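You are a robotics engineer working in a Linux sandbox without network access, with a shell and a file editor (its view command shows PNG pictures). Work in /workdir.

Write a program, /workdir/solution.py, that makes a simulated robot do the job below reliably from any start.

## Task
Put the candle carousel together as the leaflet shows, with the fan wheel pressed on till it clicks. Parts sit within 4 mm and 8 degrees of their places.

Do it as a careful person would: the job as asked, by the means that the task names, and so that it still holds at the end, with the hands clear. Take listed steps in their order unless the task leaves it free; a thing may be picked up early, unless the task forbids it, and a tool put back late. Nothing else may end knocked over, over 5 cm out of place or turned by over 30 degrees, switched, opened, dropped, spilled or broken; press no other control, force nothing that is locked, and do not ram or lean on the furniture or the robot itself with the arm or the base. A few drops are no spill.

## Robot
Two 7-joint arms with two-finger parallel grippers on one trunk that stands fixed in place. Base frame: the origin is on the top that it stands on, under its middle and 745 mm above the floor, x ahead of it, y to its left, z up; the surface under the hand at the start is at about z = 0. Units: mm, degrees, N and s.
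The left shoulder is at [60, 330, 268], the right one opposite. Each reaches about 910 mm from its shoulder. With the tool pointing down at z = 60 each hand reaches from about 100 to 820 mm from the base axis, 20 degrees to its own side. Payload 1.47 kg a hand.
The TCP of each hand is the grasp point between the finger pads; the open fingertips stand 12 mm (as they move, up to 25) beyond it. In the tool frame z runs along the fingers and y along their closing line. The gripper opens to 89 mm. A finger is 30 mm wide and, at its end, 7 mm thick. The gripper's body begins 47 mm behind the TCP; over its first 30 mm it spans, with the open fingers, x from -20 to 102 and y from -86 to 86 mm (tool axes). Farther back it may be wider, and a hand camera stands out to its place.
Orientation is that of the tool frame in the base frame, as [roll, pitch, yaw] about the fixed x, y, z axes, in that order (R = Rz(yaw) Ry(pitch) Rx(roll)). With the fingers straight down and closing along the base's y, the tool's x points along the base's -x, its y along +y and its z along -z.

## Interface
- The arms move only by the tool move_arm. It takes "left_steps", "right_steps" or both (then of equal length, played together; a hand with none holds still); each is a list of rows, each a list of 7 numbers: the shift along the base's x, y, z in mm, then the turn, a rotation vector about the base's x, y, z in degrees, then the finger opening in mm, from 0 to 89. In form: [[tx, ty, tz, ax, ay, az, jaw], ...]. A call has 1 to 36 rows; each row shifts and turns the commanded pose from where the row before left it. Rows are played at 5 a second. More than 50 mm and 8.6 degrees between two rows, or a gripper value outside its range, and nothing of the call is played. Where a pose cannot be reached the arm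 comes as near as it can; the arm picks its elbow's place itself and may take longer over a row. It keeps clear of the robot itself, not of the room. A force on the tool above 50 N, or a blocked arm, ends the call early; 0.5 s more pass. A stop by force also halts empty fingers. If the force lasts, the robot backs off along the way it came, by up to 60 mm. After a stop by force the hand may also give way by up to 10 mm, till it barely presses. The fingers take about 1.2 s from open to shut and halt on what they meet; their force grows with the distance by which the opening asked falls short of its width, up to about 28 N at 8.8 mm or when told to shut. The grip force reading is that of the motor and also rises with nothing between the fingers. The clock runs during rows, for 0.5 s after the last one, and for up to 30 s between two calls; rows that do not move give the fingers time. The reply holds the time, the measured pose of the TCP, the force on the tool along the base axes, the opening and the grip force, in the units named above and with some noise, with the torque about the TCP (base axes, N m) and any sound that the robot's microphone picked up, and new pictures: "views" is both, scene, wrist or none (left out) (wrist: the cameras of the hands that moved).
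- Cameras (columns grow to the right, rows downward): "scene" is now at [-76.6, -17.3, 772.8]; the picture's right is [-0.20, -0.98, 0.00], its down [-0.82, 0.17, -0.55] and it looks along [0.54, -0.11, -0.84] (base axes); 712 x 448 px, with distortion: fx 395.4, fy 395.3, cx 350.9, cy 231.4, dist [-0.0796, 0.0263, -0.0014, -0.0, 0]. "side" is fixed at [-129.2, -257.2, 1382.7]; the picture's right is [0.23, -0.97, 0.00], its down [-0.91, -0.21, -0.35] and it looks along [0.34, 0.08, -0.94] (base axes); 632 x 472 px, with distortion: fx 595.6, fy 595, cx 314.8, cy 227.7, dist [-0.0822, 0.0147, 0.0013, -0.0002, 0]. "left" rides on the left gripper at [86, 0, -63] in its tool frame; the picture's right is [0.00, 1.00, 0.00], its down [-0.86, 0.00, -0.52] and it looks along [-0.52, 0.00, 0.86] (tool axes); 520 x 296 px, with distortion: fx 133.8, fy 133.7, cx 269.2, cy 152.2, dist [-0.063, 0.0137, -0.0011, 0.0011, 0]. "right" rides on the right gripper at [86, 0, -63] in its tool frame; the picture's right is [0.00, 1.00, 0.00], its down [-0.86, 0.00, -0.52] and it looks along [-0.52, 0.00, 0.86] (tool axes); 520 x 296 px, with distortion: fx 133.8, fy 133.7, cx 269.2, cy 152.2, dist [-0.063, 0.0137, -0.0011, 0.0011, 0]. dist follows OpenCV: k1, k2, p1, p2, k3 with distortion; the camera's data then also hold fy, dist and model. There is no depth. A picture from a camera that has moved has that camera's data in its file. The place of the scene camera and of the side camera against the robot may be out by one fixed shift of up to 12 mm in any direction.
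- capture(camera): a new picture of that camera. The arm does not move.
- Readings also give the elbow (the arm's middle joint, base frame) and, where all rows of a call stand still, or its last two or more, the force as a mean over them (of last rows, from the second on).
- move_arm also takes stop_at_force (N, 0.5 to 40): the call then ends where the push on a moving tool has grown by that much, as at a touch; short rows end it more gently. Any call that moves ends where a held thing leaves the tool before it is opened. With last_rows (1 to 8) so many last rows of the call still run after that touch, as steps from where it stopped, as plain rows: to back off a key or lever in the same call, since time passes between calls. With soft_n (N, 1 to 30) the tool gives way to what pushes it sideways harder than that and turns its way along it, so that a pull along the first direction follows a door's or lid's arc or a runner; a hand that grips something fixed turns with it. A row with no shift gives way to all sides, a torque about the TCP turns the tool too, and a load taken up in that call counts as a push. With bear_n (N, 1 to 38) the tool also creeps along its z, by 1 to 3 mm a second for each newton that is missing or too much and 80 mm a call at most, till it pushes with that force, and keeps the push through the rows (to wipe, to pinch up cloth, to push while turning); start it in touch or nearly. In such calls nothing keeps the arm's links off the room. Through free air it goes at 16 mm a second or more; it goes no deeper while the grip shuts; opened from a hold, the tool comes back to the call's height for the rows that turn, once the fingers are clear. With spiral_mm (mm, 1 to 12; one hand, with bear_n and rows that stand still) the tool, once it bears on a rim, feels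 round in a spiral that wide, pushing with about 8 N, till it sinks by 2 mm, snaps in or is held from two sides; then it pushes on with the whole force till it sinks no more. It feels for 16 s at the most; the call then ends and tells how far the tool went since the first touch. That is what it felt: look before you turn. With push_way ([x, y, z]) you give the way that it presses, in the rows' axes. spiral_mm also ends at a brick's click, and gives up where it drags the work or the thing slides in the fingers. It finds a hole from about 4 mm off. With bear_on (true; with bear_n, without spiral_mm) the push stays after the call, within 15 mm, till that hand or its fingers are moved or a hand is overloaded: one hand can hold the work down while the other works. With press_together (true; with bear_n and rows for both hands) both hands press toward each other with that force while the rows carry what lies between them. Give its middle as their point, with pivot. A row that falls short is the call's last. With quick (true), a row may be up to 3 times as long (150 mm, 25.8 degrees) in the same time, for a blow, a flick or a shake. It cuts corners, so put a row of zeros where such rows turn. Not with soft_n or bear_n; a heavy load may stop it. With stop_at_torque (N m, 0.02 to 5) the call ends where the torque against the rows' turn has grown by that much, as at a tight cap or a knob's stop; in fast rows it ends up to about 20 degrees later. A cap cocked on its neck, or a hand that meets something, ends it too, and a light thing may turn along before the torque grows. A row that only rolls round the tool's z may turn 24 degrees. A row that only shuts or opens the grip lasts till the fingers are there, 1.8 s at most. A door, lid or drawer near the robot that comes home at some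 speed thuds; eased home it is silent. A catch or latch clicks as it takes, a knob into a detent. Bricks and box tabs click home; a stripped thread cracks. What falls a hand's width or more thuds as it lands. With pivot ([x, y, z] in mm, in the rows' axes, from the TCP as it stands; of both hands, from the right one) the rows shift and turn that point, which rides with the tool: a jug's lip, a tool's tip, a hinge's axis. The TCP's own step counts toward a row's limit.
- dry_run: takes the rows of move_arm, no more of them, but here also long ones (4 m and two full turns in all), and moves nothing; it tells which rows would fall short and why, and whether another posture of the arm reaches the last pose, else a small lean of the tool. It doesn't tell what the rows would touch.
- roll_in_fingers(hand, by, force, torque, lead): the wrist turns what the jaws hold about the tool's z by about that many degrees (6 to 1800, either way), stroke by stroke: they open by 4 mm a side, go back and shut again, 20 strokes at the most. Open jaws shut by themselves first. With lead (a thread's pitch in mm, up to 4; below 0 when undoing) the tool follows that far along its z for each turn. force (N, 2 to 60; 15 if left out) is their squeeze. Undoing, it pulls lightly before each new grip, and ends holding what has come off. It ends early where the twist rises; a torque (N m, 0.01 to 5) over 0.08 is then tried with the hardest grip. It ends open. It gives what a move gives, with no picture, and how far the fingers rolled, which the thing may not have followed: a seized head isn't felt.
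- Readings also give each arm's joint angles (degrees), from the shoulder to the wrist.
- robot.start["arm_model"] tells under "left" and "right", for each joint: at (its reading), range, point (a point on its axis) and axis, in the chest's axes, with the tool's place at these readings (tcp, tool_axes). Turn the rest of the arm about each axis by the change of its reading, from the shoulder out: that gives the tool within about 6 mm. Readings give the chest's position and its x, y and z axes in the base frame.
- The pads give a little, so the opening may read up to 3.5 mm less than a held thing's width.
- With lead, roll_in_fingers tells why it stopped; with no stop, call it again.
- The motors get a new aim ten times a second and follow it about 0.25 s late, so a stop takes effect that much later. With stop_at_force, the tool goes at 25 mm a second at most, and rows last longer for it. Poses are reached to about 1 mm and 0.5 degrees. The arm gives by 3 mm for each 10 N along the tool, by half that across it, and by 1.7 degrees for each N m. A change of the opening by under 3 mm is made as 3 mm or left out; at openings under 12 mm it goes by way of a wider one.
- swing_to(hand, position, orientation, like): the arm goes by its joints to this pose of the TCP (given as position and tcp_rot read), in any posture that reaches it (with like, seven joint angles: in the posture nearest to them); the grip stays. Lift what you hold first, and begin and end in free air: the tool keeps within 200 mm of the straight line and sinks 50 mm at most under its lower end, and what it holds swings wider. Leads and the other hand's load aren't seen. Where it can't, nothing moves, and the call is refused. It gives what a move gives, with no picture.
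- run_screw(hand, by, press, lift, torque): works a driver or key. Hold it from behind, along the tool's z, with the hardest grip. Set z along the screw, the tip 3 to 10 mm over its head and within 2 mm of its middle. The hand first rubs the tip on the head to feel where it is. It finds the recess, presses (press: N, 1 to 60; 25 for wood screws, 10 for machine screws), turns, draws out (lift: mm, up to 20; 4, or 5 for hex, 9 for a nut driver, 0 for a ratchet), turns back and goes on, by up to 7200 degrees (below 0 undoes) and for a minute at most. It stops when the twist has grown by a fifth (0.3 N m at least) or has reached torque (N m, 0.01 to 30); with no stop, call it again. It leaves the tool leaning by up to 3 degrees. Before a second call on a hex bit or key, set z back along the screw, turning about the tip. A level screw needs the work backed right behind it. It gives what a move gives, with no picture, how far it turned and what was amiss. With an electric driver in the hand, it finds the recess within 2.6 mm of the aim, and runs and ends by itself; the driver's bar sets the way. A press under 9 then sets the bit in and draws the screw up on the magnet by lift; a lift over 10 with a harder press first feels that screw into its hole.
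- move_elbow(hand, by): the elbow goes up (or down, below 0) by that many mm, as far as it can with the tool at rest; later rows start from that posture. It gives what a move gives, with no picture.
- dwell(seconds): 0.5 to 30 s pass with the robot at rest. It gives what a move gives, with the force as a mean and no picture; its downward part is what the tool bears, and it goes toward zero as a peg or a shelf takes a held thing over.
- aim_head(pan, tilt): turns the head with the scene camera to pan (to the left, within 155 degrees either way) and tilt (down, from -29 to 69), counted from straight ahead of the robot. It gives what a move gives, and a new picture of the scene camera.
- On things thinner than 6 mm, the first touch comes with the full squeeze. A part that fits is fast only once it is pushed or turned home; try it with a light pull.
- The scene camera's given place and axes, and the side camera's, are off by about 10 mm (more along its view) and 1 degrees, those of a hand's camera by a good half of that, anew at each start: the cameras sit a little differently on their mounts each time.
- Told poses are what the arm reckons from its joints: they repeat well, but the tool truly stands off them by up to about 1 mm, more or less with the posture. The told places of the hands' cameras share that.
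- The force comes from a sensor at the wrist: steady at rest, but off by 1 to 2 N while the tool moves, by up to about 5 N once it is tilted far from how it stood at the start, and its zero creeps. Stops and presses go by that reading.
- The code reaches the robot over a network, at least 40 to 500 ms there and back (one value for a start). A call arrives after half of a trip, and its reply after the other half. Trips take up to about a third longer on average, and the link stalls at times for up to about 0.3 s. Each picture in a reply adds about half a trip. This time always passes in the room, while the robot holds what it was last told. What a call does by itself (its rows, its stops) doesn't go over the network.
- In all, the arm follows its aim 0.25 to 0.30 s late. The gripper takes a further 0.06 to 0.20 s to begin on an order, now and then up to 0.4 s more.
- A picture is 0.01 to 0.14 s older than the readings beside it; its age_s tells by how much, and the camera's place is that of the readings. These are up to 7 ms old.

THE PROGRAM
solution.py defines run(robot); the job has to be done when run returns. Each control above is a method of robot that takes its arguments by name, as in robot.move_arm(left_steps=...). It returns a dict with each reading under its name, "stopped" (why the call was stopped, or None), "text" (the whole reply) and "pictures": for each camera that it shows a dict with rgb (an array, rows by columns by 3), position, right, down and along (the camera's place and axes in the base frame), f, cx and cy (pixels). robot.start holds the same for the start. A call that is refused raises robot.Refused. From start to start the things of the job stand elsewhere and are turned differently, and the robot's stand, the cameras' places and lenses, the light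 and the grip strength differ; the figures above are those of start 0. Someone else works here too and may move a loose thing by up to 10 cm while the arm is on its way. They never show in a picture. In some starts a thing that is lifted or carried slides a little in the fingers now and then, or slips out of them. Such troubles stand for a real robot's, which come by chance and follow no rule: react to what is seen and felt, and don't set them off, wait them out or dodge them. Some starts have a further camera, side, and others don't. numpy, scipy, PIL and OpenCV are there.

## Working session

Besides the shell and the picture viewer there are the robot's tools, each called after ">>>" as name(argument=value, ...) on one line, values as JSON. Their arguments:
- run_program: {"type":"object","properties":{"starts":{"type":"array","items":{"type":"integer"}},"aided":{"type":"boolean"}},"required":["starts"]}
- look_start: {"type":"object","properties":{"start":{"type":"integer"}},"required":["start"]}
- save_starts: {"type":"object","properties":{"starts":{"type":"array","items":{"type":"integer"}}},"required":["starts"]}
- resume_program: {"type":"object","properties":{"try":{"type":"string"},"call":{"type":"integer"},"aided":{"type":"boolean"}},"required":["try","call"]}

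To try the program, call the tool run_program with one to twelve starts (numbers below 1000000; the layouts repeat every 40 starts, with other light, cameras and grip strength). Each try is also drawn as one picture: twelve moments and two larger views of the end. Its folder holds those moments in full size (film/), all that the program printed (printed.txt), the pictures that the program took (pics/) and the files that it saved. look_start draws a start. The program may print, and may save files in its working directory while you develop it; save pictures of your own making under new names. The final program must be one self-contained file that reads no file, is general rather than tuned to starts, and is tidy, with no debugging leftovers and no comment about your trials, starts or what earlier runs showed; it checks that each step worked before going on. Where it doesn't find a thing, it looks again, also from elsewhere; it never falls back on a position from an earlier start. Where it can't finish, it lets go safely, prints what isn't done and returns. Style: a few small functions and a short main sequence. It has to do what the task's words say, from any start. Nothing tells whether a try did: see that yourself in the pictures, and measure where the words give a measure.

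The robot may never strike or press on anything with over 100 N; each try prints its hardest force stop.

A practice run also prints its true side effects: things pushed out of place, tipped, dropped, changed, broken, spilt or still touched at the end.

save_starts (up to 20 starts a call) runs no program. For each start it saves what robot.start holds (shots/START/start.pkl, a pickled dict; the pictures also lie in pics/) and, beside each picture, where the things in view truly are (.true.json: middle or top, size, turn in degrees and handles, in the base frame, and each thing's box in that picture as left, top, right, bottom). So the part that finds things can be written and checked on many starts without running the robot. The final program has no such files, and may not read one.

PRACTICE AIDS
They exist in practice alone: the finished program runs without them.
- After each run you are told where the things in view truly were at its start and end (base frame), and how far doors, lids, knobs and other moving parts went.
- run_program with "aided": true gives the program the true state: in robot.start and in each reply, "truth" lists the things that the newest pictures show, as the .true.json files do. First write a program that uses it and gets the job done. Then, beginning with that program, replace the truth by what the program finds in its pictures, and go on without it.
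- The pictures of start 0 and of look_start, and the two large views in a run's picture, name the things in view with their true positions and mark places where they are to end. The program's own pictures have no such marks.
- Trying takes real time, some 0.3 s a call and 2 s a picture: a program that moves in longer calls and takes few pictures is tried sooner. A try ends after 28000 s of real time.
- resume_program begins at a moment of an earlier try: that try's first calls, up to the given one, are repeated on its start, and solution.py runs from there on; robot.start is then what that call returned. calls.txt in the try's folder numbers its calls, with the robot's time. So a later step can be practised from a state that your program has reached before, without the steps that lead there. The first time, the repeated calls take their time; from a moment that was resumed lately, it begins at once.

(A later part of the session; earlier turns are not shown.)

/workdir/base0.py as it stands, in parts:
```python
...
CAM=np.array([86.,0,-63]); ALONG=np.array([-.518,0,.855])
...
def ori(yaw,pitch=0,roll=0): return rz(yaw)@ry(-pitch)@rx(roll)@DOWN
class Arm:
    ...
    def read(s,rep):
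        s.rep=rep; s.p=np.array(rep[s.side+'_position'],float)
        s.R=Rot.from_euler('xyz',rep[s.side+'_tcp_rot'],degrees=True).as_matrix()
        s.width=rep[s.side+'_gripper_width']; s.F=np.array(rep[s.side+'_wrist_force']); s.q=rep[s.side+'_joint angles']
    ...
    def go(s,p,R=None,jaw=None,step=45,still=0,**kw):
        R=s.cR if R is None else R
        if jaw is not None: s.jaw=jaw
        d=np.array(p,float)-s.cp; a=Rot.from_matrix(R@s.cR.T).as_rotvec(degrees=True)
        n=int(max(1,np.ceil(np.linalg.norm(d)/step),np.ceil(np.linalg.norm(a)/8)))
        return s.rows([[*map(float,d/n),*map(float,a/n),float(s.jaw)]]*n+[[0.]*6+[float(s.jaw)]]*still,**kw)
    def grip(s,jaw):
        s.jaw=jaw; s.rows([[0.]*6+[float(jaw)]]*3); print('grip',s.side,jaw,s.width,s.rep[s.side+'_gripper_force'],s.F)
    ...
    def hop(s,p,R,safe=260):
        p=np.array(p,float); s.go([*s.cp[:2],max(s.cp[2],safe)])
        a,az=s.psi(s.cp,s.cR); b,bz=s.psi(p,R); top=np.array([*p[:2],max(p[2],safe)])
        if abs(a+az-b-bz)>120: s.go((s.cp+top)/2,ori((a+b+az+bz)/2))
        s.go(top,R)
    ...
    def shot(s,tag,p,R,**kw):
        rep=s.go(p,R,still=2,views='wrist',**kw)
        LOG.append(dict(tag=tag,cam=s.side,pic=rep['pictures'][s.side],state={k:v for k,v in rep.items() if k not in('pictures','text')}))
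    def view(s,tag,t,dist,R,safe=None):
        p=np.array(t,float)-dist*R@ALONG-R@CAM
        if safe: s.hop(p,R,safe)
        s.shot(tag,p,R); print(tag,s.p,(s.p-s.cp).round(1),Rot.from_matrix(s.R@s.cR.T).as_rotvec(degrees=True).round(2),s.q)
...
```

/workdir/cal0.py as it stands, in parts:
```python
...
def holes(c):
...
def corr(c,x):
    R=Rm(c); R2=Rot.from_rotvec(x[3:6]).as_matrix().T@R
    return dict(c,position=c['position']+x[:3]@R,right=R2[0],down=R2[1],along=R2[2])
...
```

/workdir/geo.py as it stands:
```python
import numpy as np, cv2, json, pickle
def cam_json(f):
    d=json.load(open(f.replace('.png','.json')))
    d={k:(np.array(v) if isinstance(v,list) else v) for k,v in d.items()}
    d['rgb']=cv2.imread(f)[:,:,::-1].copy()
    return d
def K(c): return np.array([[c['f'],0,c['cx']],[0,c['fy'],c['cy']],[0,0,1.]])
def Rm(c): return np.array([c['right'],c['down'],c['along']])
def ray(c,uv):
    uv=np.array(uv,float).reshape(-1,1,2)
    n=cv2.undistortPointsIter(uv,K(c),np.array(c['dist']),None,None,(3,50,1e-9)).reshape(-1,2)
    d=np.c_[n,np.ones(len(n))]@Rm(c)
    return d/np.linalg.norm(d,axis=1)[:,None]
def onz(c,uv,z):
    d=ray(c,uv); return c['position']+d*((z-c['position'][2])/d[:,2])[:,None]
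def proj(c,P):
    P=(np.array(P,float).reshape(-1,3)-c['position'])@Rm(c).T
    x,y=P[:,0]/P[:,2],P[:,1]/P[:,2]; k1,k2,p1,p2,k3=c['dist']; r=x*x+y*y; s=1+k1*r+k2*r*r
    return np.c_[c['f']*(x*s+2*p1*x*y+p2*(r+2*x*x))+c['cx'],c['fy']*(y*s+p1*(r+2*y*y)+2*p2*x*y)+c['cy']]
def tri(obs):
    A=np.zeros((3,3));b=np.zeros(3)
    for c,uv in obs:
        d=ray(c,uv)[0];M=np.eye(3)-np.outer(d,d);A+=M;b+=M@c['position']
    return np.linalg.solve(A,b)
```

View /workdir/v/m.png

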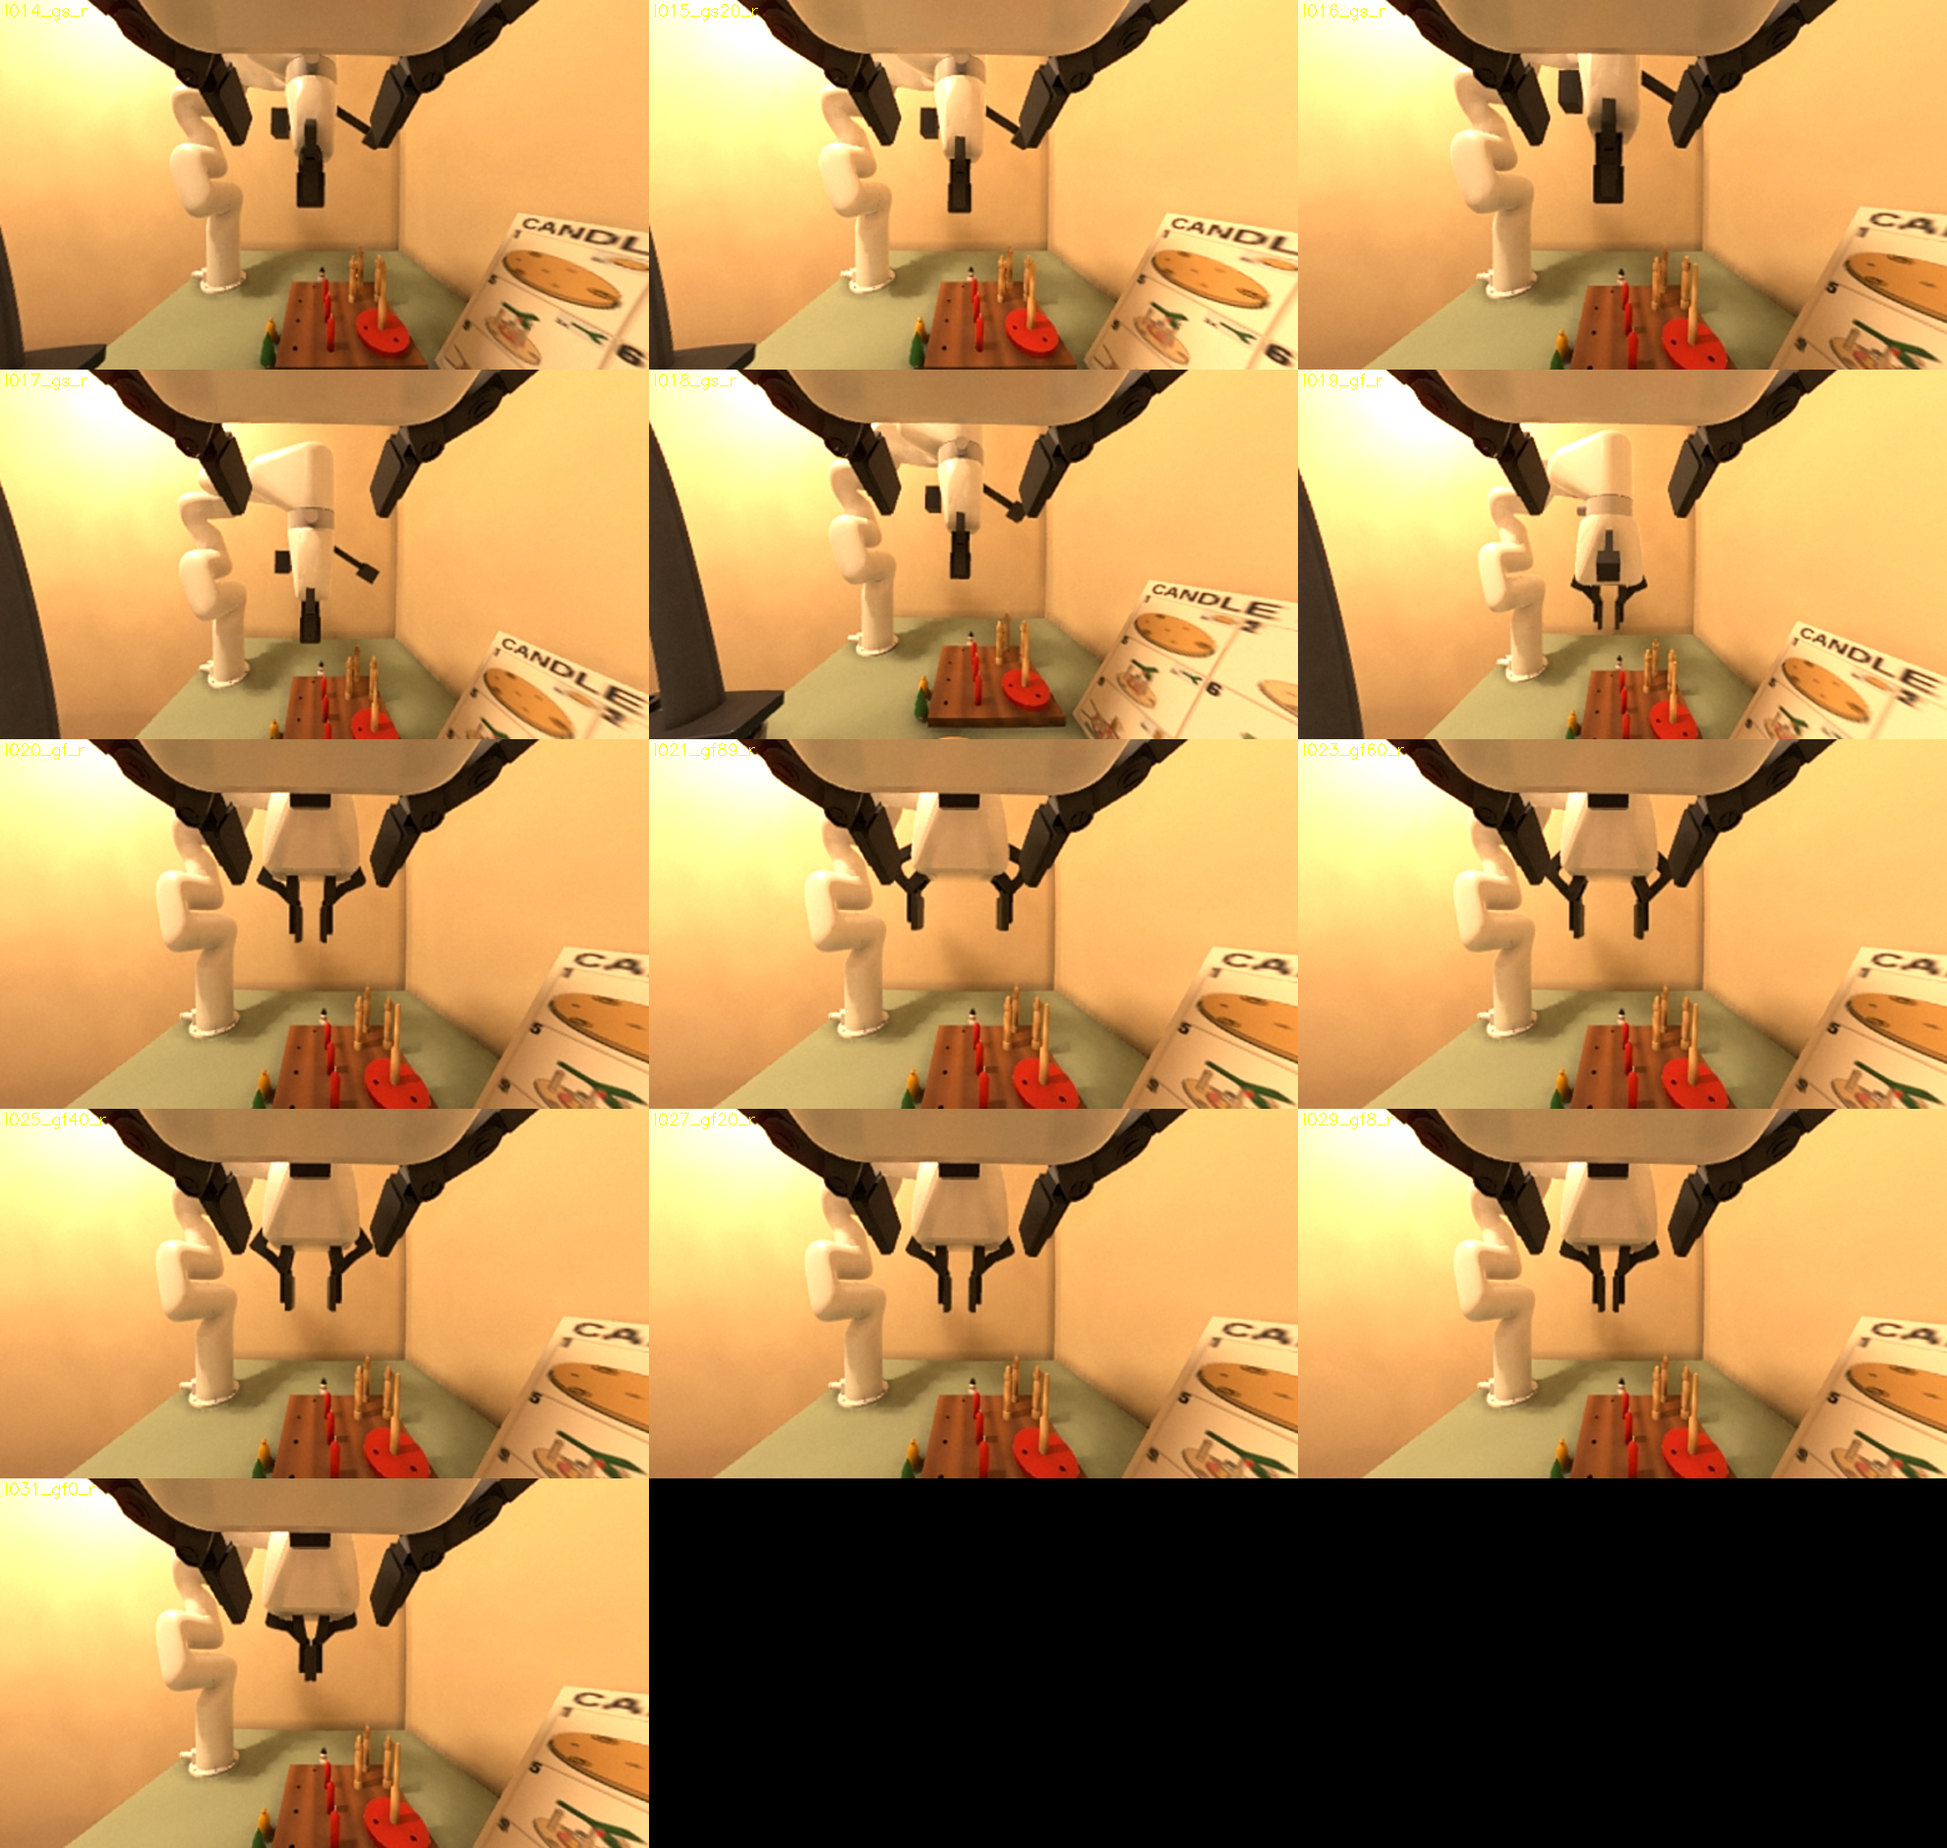

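```bash
cd /workdir; cat > cal1.py <<'E'
from cal0 import *
import sys
L=pickle.load(open('runs/006_start0/log.pkl','rb'))
for side in ('right','left'):
    C=[e['pic'] for e in L if e['tag']=='cal' and e['cam']==side]; H=[holes(c) for c in C]
    a=np.radians(2+np.array([0,120,240]))
    def pts(x):
        a=x[9]+np.radians([0,120,240]); u=np.c_[np.cos(a),np.sin(a)]
        return np.c_[np.r_[[[0,0]],x[10]*u,-x[11]*u],[0,0,0,0,x[12],x[12],x[12]]]+x[6:9]
    x=np.r_[np.load('cal0_'+side+'.npy'),324,-53,18,.035,62,81,0]
    for it,tol in enumerate([6,3,1.5]):
        obs=[]
        for k,c in enumerate(C):
            uv=proj(corr(c,x),pts(x))
            for j in range(7):
                dd=np.linalg.norm(H[k][:,:2]-uv[j],axis=1)
                if dd.min()<tol: obs.append((k,j,H[k][dd.argmin()]))
        f=lambda x:np.concatenate([proj(corr(C[k],x),pts(x)[j])[0]-h[:2] for k,j,h in obs])
        r=least_squares(f,x,loss='soft_l1',f_scale=.3); x=r.x
    print(side,len(obs),np.sqrt(np.mean(r.fun**2)),x[:3].round(2),np.degrees(x[3:6]).round(2),x[6:].round(3))
    print('  sd',(np.sqrt(np.diag(np.linalg.inv(r.jac.T@r.jac)))*.25*np.r_[1,1,1,57,57,57,1,1,1,57,1,1,1]).round(2))
    for k in range(len(C)): print(k,np.round(np.mean([r.fun.reshape(-1,2)[i] for i,o in enumerate(obs) if o[0]==k],0),2))
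    np.save('cal1_'+side,x[:6])
E
python3 cal1.py
cat > ortho.py <<'E'
from cal0 import *
def ortho(c,O,ex,ey,xr,yr,s=5,grid=10,gain=1.5):
    xs=np.arange(xr[0],xr[1],1/s); ys=np.arange(yr[1],yr[0],-1/s)
    X,Y=np.meshgrid(xs,ys); P=np.array(O)+X.reshape(-1,1)*ex+Y.reshape(-1,1)*np.array(ey)
    uv=proj(c,P).astype(np.float32).reshape(*X.shape,2)
    im=cv2.remap(c['rgb'][:,:,::-1].copy(),uv[...,0],uv[...,1],cv2.INTER_CUBIC)
    im=np.clip(255*(im/255.*gain)**.8,0,255).astype(np.uint8); o=im.copy()
    for x in range(-(-xr[0]//grid)*grid,xr[1],grid):
        u=int((x-xr[0])*s); cv2.line(o,(u,0),(u,len(ys)),(255,255,0) if x else (0,0,255),1)
    for y in range(-(-yr[0]//grid)*grid,yr[1],grid):
        v=int((yr[1]-y)*s); cv2.line(o,(0,v),(len(xs),v),(255,255,0) if y else (0,0,255),1)
    im=cv2.addWeighted(im,.7,o,.3,0)
    for x in range(-(-xr[0]//grid)*grid,xr[1],grid*(1 if s*grid>35 else 2)): cv2.putText(im,str(x),(int((x-xr[0])*s)+1,12),0,.4,(255,0,0),1)
    for y in range(-(-yr[0]//grid)*grid,yr[1],grid*(1 if s*grid>25 else 2)): cv2.putText(im,str(y),(0,int((yr[1]-y)*s)-1),0,.4,(255,0,0),1)
    return im
def tile(ims,cols,out='v/m.png'):
    h=max(i.shape[0] for i in ims);w=max(i.shape[1] for i in ims)
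    rows=-(-len(ims)//cols);M=np.zeros((rows*h,cols*w,3),np.uint8)
    for k,i in enumerate(ims): M[k//cols*h:k//cols*h+i.shape[0],k%cols*w:k%cols*w+i.shape[1]]=i
    cv2.imwrite(out,M)
E
python3 -c "
from ortho import *
L=pickle.load(open('runs/006_start0/log.pkl','rb')); x=np.load('cal1_right.npy')
def o(i,xr,yr,s,dy=0): return ortho(corr(L[i]['pic'],x),np.array(L[i]['state']['left_position'])+[0,dy,0],np.array([1,0,0]),[0,0,1],xr,yr,s)
ims=[o(16,(-80,120),(-40,140),3.1,-17),o(17,(-130,130),(-40,290),1.7),o(19,(-130,130),(-40,290),1.7)]+[o(i,(-100,100),(-40,100),3.1,-10) for i in (21,23,25,27,29,31)]
tile(ims,3)
"
```

```text
right 49 0.12433899589734707 [-1.31  0.7  -9.95] [-0.45 -0.07 -0.94] [ 3.23995e+02 -5.39970e+01  1.69200e+01  3.10000e-02  6.41610e+01
  8.31330e+01  2.39000e-01]
  sd [0.25 0.29 0.35 0.08 0.07 0.08 0.07 0.07 0.3  0.1  0.13 0.15 0.24]
0 [0.05 0.05]
1 [-0.01 -0.06]
2 [-0.03 -0.  ]
3 [-0.06  0.03]
4 [ 0.03 -0.05]
5 [ 0.05 -0.  ]
6 [0.03 0.07]
left 47 0.24773412829719654 [-0.95  2.12 11.92] [-0.74  0.37  0.06] [ 3.23823e+02 -5.47900e+01  1.79690e+01  2.90000e-02  6.39000e+01
  8.27400e+01  4.03000e-01]
  sd [0.25 0.25 0.31 0.07 0.08 0.09 0.07 0.07 0.28 0.1  0.12 0.14 0.26]
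0 [0.06 0.16]
1 [-0.16  0.04]
2 [-0.04  0.01]
3 [ 0.05 -0.01]
4 [-0.04 -0.16]
5 [-0.03 -0.08]
6 [-0.    0.08]
```

View /workdir/v/m.png

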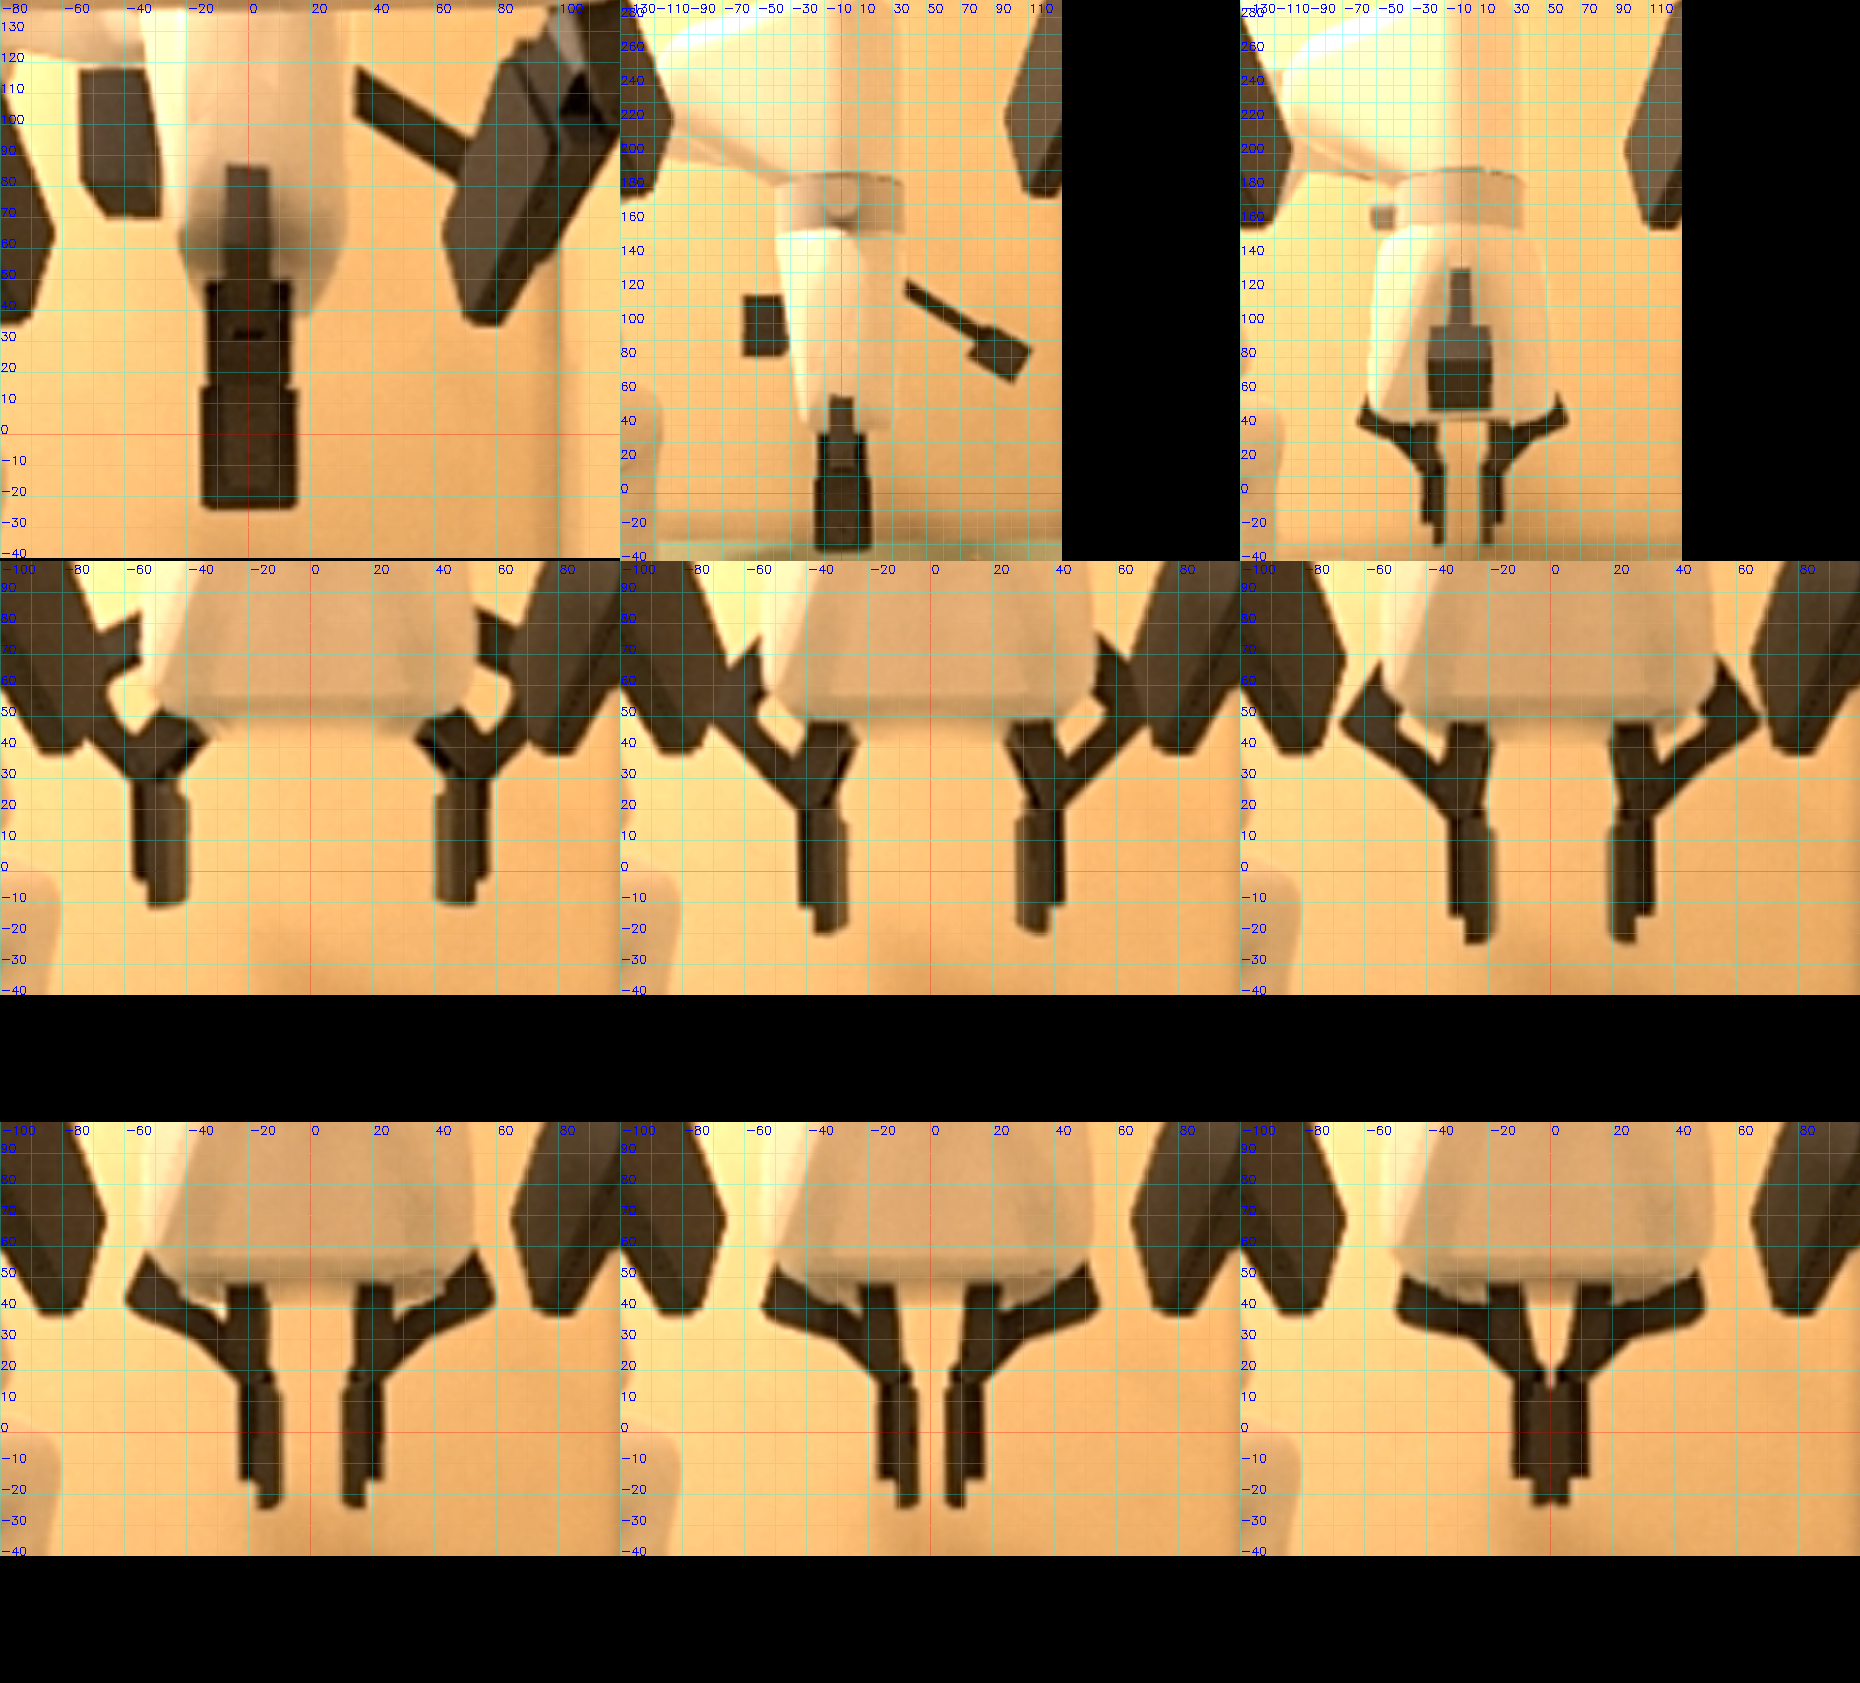

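```bash
cd /workdir; python3 -c "
from ortho import *
P='runs/005_start0/pics/'; x=np.load('cal1_right.npy')
C={i:corr(cam_json(P+'%03d_right.png'%i),x) for i in (5,29,33,37,41,45,49,53,57,61,65,69,72,76,80,84)}
def u(x,y,k): return (519.5-(x-660*(k%3))/1.27,295.5-(y-376*(k//3))/1.27)
W=tri([(C[41],u(305,1309,9)),(C[45],u(973,1314,10)),(C[49],u(1646,1304,11))]); print(W)
Cr=tri([(C[29],u(329,943,6)),(C[33],u(968,949,7)),(C[37],u(1619,930,8))]); print(Cr)
ex,ey=np.array([1,0,0]),[0,1,0]
ims=[ortho(C[i],W,ex,ey,(-75,75),(-75,75),4.2) for i in (41,45,49)]+[ortho(C[i],Cr,ex,ey,(-90,90),(-90,90),3.5) for i in (29,33,37)]+[ortho(C[i],W,ex,ey,(-32,32),(-32,32),9.8,5) for i in (41,45,49)]
tile(ims,3)
"
```

```text
[ 463.65918816 -248.39794965   44.95164415]
[ 333.28458834 -254.3740866    35.89680605]
```

View /workdir/v/m.png

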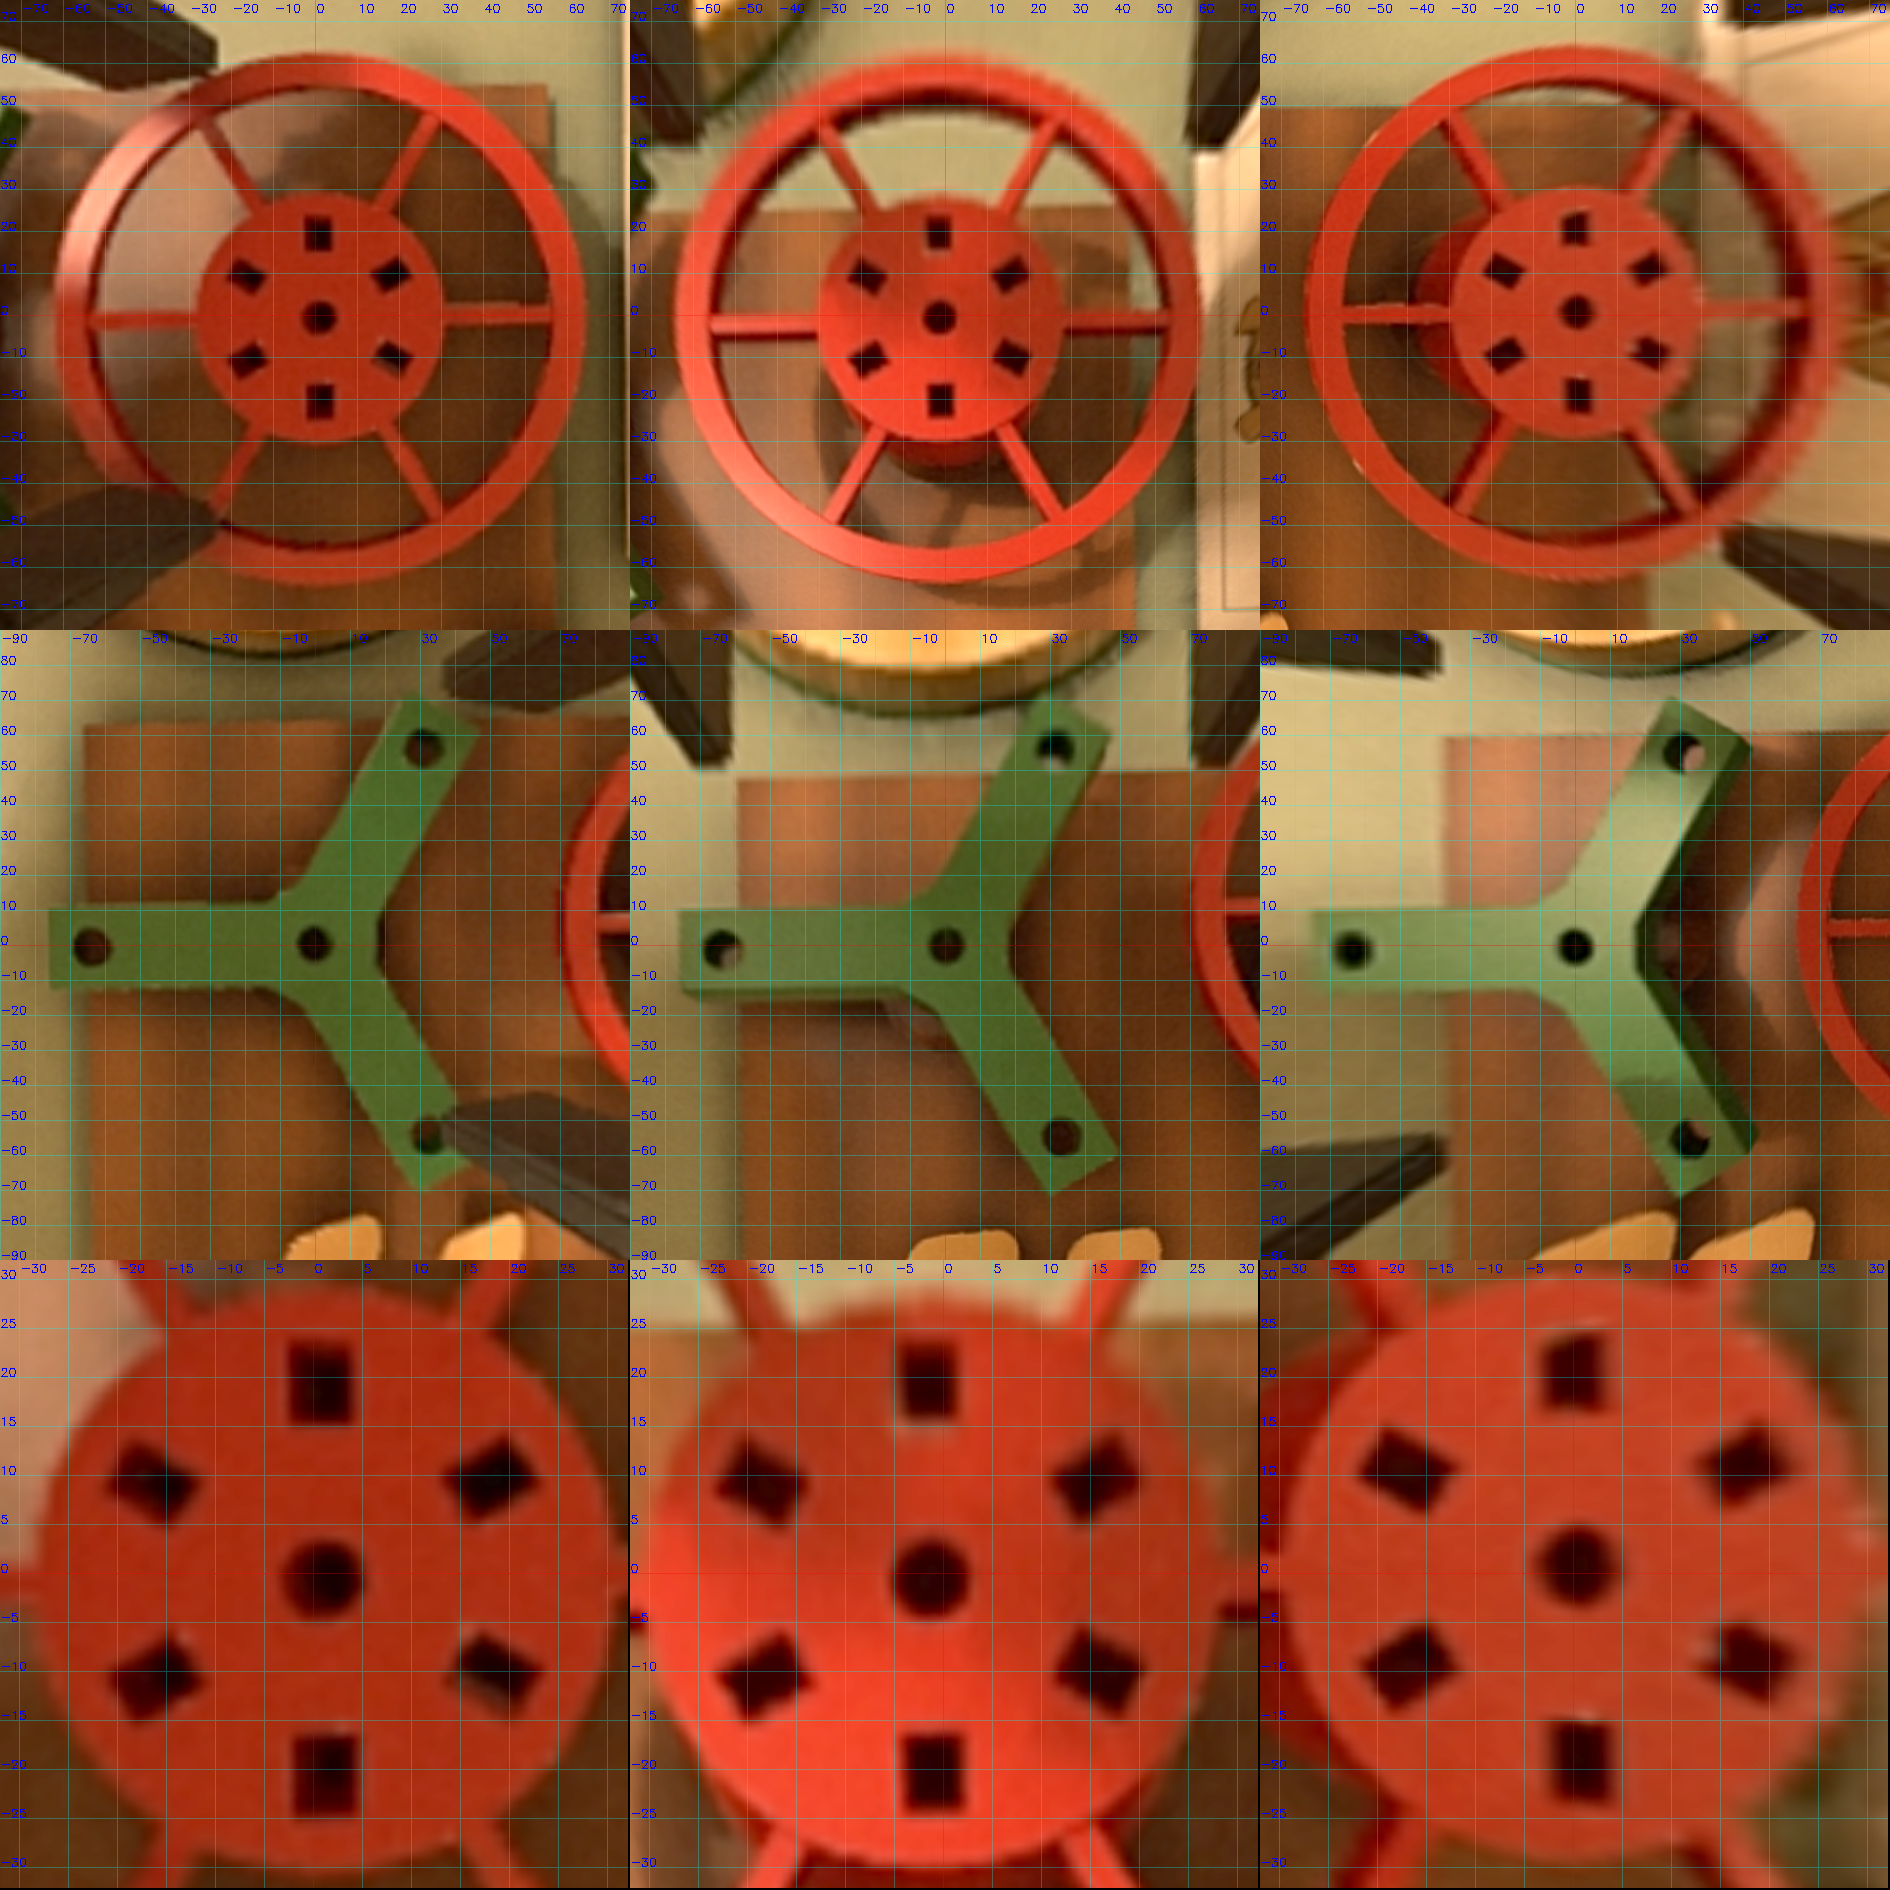

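```bash
cd /workdir; cat > kin0.py <<'E'
from scipy.optimize import least_squares
class Kin:
    def __init__(s,start,side):
        m=start['arm_model'][side]; s.side=side
        s.at=np.array(m['at']); s.lim=np.array(m['range']); o=np.array(start['chest position'])
        s.pt=np.array(m['point'])+o; s.ax=np.array(m['axis']); s.ax/=np.linalg.norm(s.ax,axis=1)[:,None]
        s.tcp=np.array(m['tcp'])+o; s.R0=np.array(m['tool_axes']).T
    def fk(s,q):
        T=Rot.from_rotvec(s.ax*np.radians(q-s.at)[:,None]).as_matrix()
        R,t=np.eye(3),np.zeros(3); P,A=[],[]
        for i in range(7):
            P.append(R@s.pt[i]+t); A.append(R@s.ax[i]); t=t+R@(s.pt[i]-T[i]@s.pt[i]); R=R@T[i]
        return R@s.tcp+t,R@s.R0,np.array(P),np.array(A)
    def ik(s,p,R):
        sg=1 if s.side=='right' else -1
        w=p-150*R[:,2]-s.pt[0]; az=np.degrees(np.arctan2(w[1],w[0]))
        psi=(np.degrees(np.arctan2(-R[0,1],R[1,1]))-az)%360
        best=None
        for q5,q6 in ((0,60),(60,50),(-60,50),(0,-30)):
            q=np.array([sg*az,-10,0,120,q5,q6,sg*(180-psi)*.9])
            def f(q):
                a,B,_,_=s.fk(q)
                return np.r_[a-p,Rot.from_matrix(B@R.T).as_rotvec()*300,q[2]*.01,q[4]*.003,np.maximum(0,abs(q-s.lim.mean(1))-(np.diff(s.lim)[:,0]/2-25))*.08]
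            r=least_squares(f,q,bounds=(s.lim[:,0]+3,s.lim[:,1]-3),max_nfev=60,x_scale=1)
            if best is None or r.cost<best.cost-.01: best=r
        return best.x,best.cost
def swing(A,p,R):
    p=np.array(p,float); q,c=A.kin.ik(p,R)
    t=A.rep['clock']
    try:
        rep=A.r.swing_to(hand=A.side,position=p.tolist(),orientation=Rot.from_matrix(R).as_euler('xyz',degrees=True).tolist(),like=q.tolist())
    except A.r.Refused as e:
        print('REFUSED',A.side,p,q.round(),e); raise
    A.read(rep); A.cp,A.cR=p,R
    print('swing',A.side,p.round(),(A.p-p).round(1),q.round(),np.round(A.q),round(c,2),rep['stopped'],[l for l in rep['text'].split('\n') if not l.startswith(('left_','right_','chest','head pan','clock','left joints','right joints','truth'))])
def servo(A,p,R,n=3):
    A.go(p,R)
    for k in range(n):
        e=np.array(p)-A.p
        if np.abs(e).max()<.25: break
        A.go(A.cp+e*.8,Rot.from_matrix(R@A.R.T).as_matrix()@A.cR)
E
python3 -c "
from ortho import *
P='runs/005_start0/pics/'; x=np.load('cal1_left.npy')
C={i:corr(cam_json(P+'%03d_left.png'%i),x) for i in (112,115,153,158)}
def u(x,y,k): return (519.5-(x-660*(k%3))/1.27,295.5-(y-376*(k//3))/1.27)
print(tri([(C[112],u(287,113,0)),(C[115],u(1124,151,1)),(C[153],u(943,1283,10)),(C[158],u(1658,1277,11))]))
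"
cat base0.py kin0.py > t.py; cat >> t.py <<'E'
import time
st=pickle.load(open('shots/0/start.pkl','rb'))
for side in('left','right'):
    k=Kin(st,side); print(k.fk(k.at)[:2])
    print(k.fk(np.array([-10.9, -40.7, 27.6, 146.6, 79.9, 76.7, 76.7]))[:2])
    t=time.time(); print(k.ik(np.array([330,60,300.]),ori(270)),time.time()-t)
z=np.array([.518,.855,0]);x=np.array([.855,-.518,0]);R=np.c_[x,np.cross(z,x),z]
print(k.ik(np.array([330,60,280.])-85*R@ALONG-R@CAM,R))
E
python3 t.py
```

```text
[482.36788813 352.72432765  34.53649972]
(array([462.7,  12.5, 317. ]), array([[-1.e+00,  0.e+00,  8.e-04],
       [ 0.e+00,  1.e+00, -1.e-04],
       [-8.e-04, -1.e-04, -1.e+00]]))
(array([330.89954071,  21.40615375, 339.78610384]), array([[-0.00601977,  0.99998086,  0.00142934],
       [ 0.51533186,  0.00432721, -0.85698016],
       [-0.85696994, -0.0044223 , -0.51534804]]))
(array([ 4.50020787e+01, -1.88738071e+01,  7.18270919e-05,  1.24139253e+02,
       -2.37983720e-03,  7.47368597e+01,  1.35006827e+02]), np.float64(2.574427839453979e-11)) 0.10558748245239258
(array([ 383.9, -402.5,  288.9]), array([[-1.e+00,  0.e+00,  3.e-04],
       [ 0.e+00,  1.e+00, -3.e-04],
       [-3.e-04, -3.e-04, -1.e+00]]))
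(array([330.85822885, -21.53254911, 339.64880278]), array([[-0.0061517 , -0.99998039,  0.00121542],
       [-0.51545726,  0.00421247,  0.85690502],
       [-0.85689326,  0.00464485, -0.51547307]]))
(array([ 5.53216919e+01, -9.90209242e-01, -1.19231111e-05,  1.06180607e+02,
        7.44054169e-03,  7.48063538e+01, -3.46743637e+01]), np.float64(2.491346687975724e-10)) 0.05636739730834961
(array([ -45.77611843, -104.73864412,   81.9733298 ,  162.91498479,
         -4.12018781,  -87.02460563, -163.54227766]), np.float64(2.60858309780837))
```

```bash
cd /workdir; cat > e4.py <<'E'
G=np.array([350,20,290.])
HZ=np.c_[[0,0,-1],[1,0,0],[0,-1,0]].astype(float)
def show(L,R,tag,offs):
    swing(L,G,HZ)
    for o,d in offs:
        R.view(tag,G+[0,-o,0],d,ori(180,-31)); 
    R.go(R.cp+[0,-200,60]); 
def pick(A,p,R,open_,close):
    p=np.array(p,float); swing(A,[*p[:2],260],R); A.go(p+[0,0,60],jaw=open_); servo(A,p,R); A.grip(close); A.shot('own',[*p[:2],260],R)
def back(A,p,R,open_):
    p=np.array(p,float); swing(A,[*p[:2],260],R); servo(A,p+[0,0,18],R); A.go(p,stop_at_force=4); print('back',A.p,A.F); A.grip(open_); A.go([*p[:2],260])
def main(robot):
    L,R=Arm(robot,'left'),Arm(robot,'right')
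    L.kin,R.kin=Kin(robot.start,'left'),Kin(robot.start,'right')
    swing(R,[350,-250,380],ori(180,-31))
    for tag,p,yaw,op,offs in [('turntable',[470,129,166],90,30,[(50,100),(130,100),(170,100)]),('post',[435,224,139],90,30,[(30,90),(80,90),(130,90)]),('candle',[368,104,77],90,30,[(40,85),(70,85)]),
        ('fir',[259,92,51],90,40,[(30,85),(45,85)]),('snowman',[365,318,68],90,40,[(30,85),(55,85)]),('bell',[254,137,50],90,40,[(30,85),(45,85)]),('finial',[482.3,352.7,51],90,40,[(30,85),(45,85)])]:
        pick(L,p,ori(yaw),op,0); show(L,R,tag,offs); back(L,p,ori(yaw),op)
    swing(L,[330,330,300],ori(90))
    for y,z,yaw,pitch in [(-250,30,0,-5),(-120,30,0,-5),(-90,210,0,-10),(-150,210,0,-10),(-120,130,0,-10),(-260,130,0,-10)]:
        t=np.array([585+(z-30)*.51,y,z]); Rv=ori(0,pitch); p=t-(135*Rv@ALONG)-Rv@CAM
        R.hop(p-[60,0,0],Rv,330) if R.cp[2]>340 else None
        R.view('leaf',t,140,Rv)
E
cat base0.py kin0.py e4.py > solution.py; cat base0.py kin0.py > t.py; cat >> t.py <<'E'
st=pickle.load(open('shots/0/start.pkl','rb'))
k=Kin(st,'left'); print(k.ik(np.array([350,20,290.]),np.c_[[0,0,-1],[1,0,0],[0,-1,0]].astype(float)))
k=Kin(st,'right');R=ori(180,-31); p=np.array([350,-20,290.])-85*R@ALONG-R@CAM; print(p,k.ik(p,R))
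E
python3 t.py
```

```text
(array([ 28.28403422, -15.75170699, -13.05999427, 155.73216597,
       100.06998938,  77.40118215,  38.0461098 ]), np.float64(0.054007844983101586))
[309.04169501 -20.         276.67694563] (array([ 62.66032796, -26.48823266,   1.56624232, 140.99452074,
       -33.20269079,  55.73917343,  80.86001238]), np.float64(0.005083542892151288))
```

```bash
cd /workdir; sed -i 's/    swing(R,\[350,-250,380\],ori(180,-31))/    swing(R,[350,-250,380],ori(180,-31)); R.grip(30)/; s/    swing(L,\[330,330,300\],ori(90))/    swing(L,[330,330,300],ori(90)); R.grip(89); swing(R,[450,-250,330],ori(20)); R.go([450,-250,200],ori(0))/; /R.hop(p-/d' e4.py; cat base0.py kin0.py e4.py > solution.py
```

```text
(no output)
```

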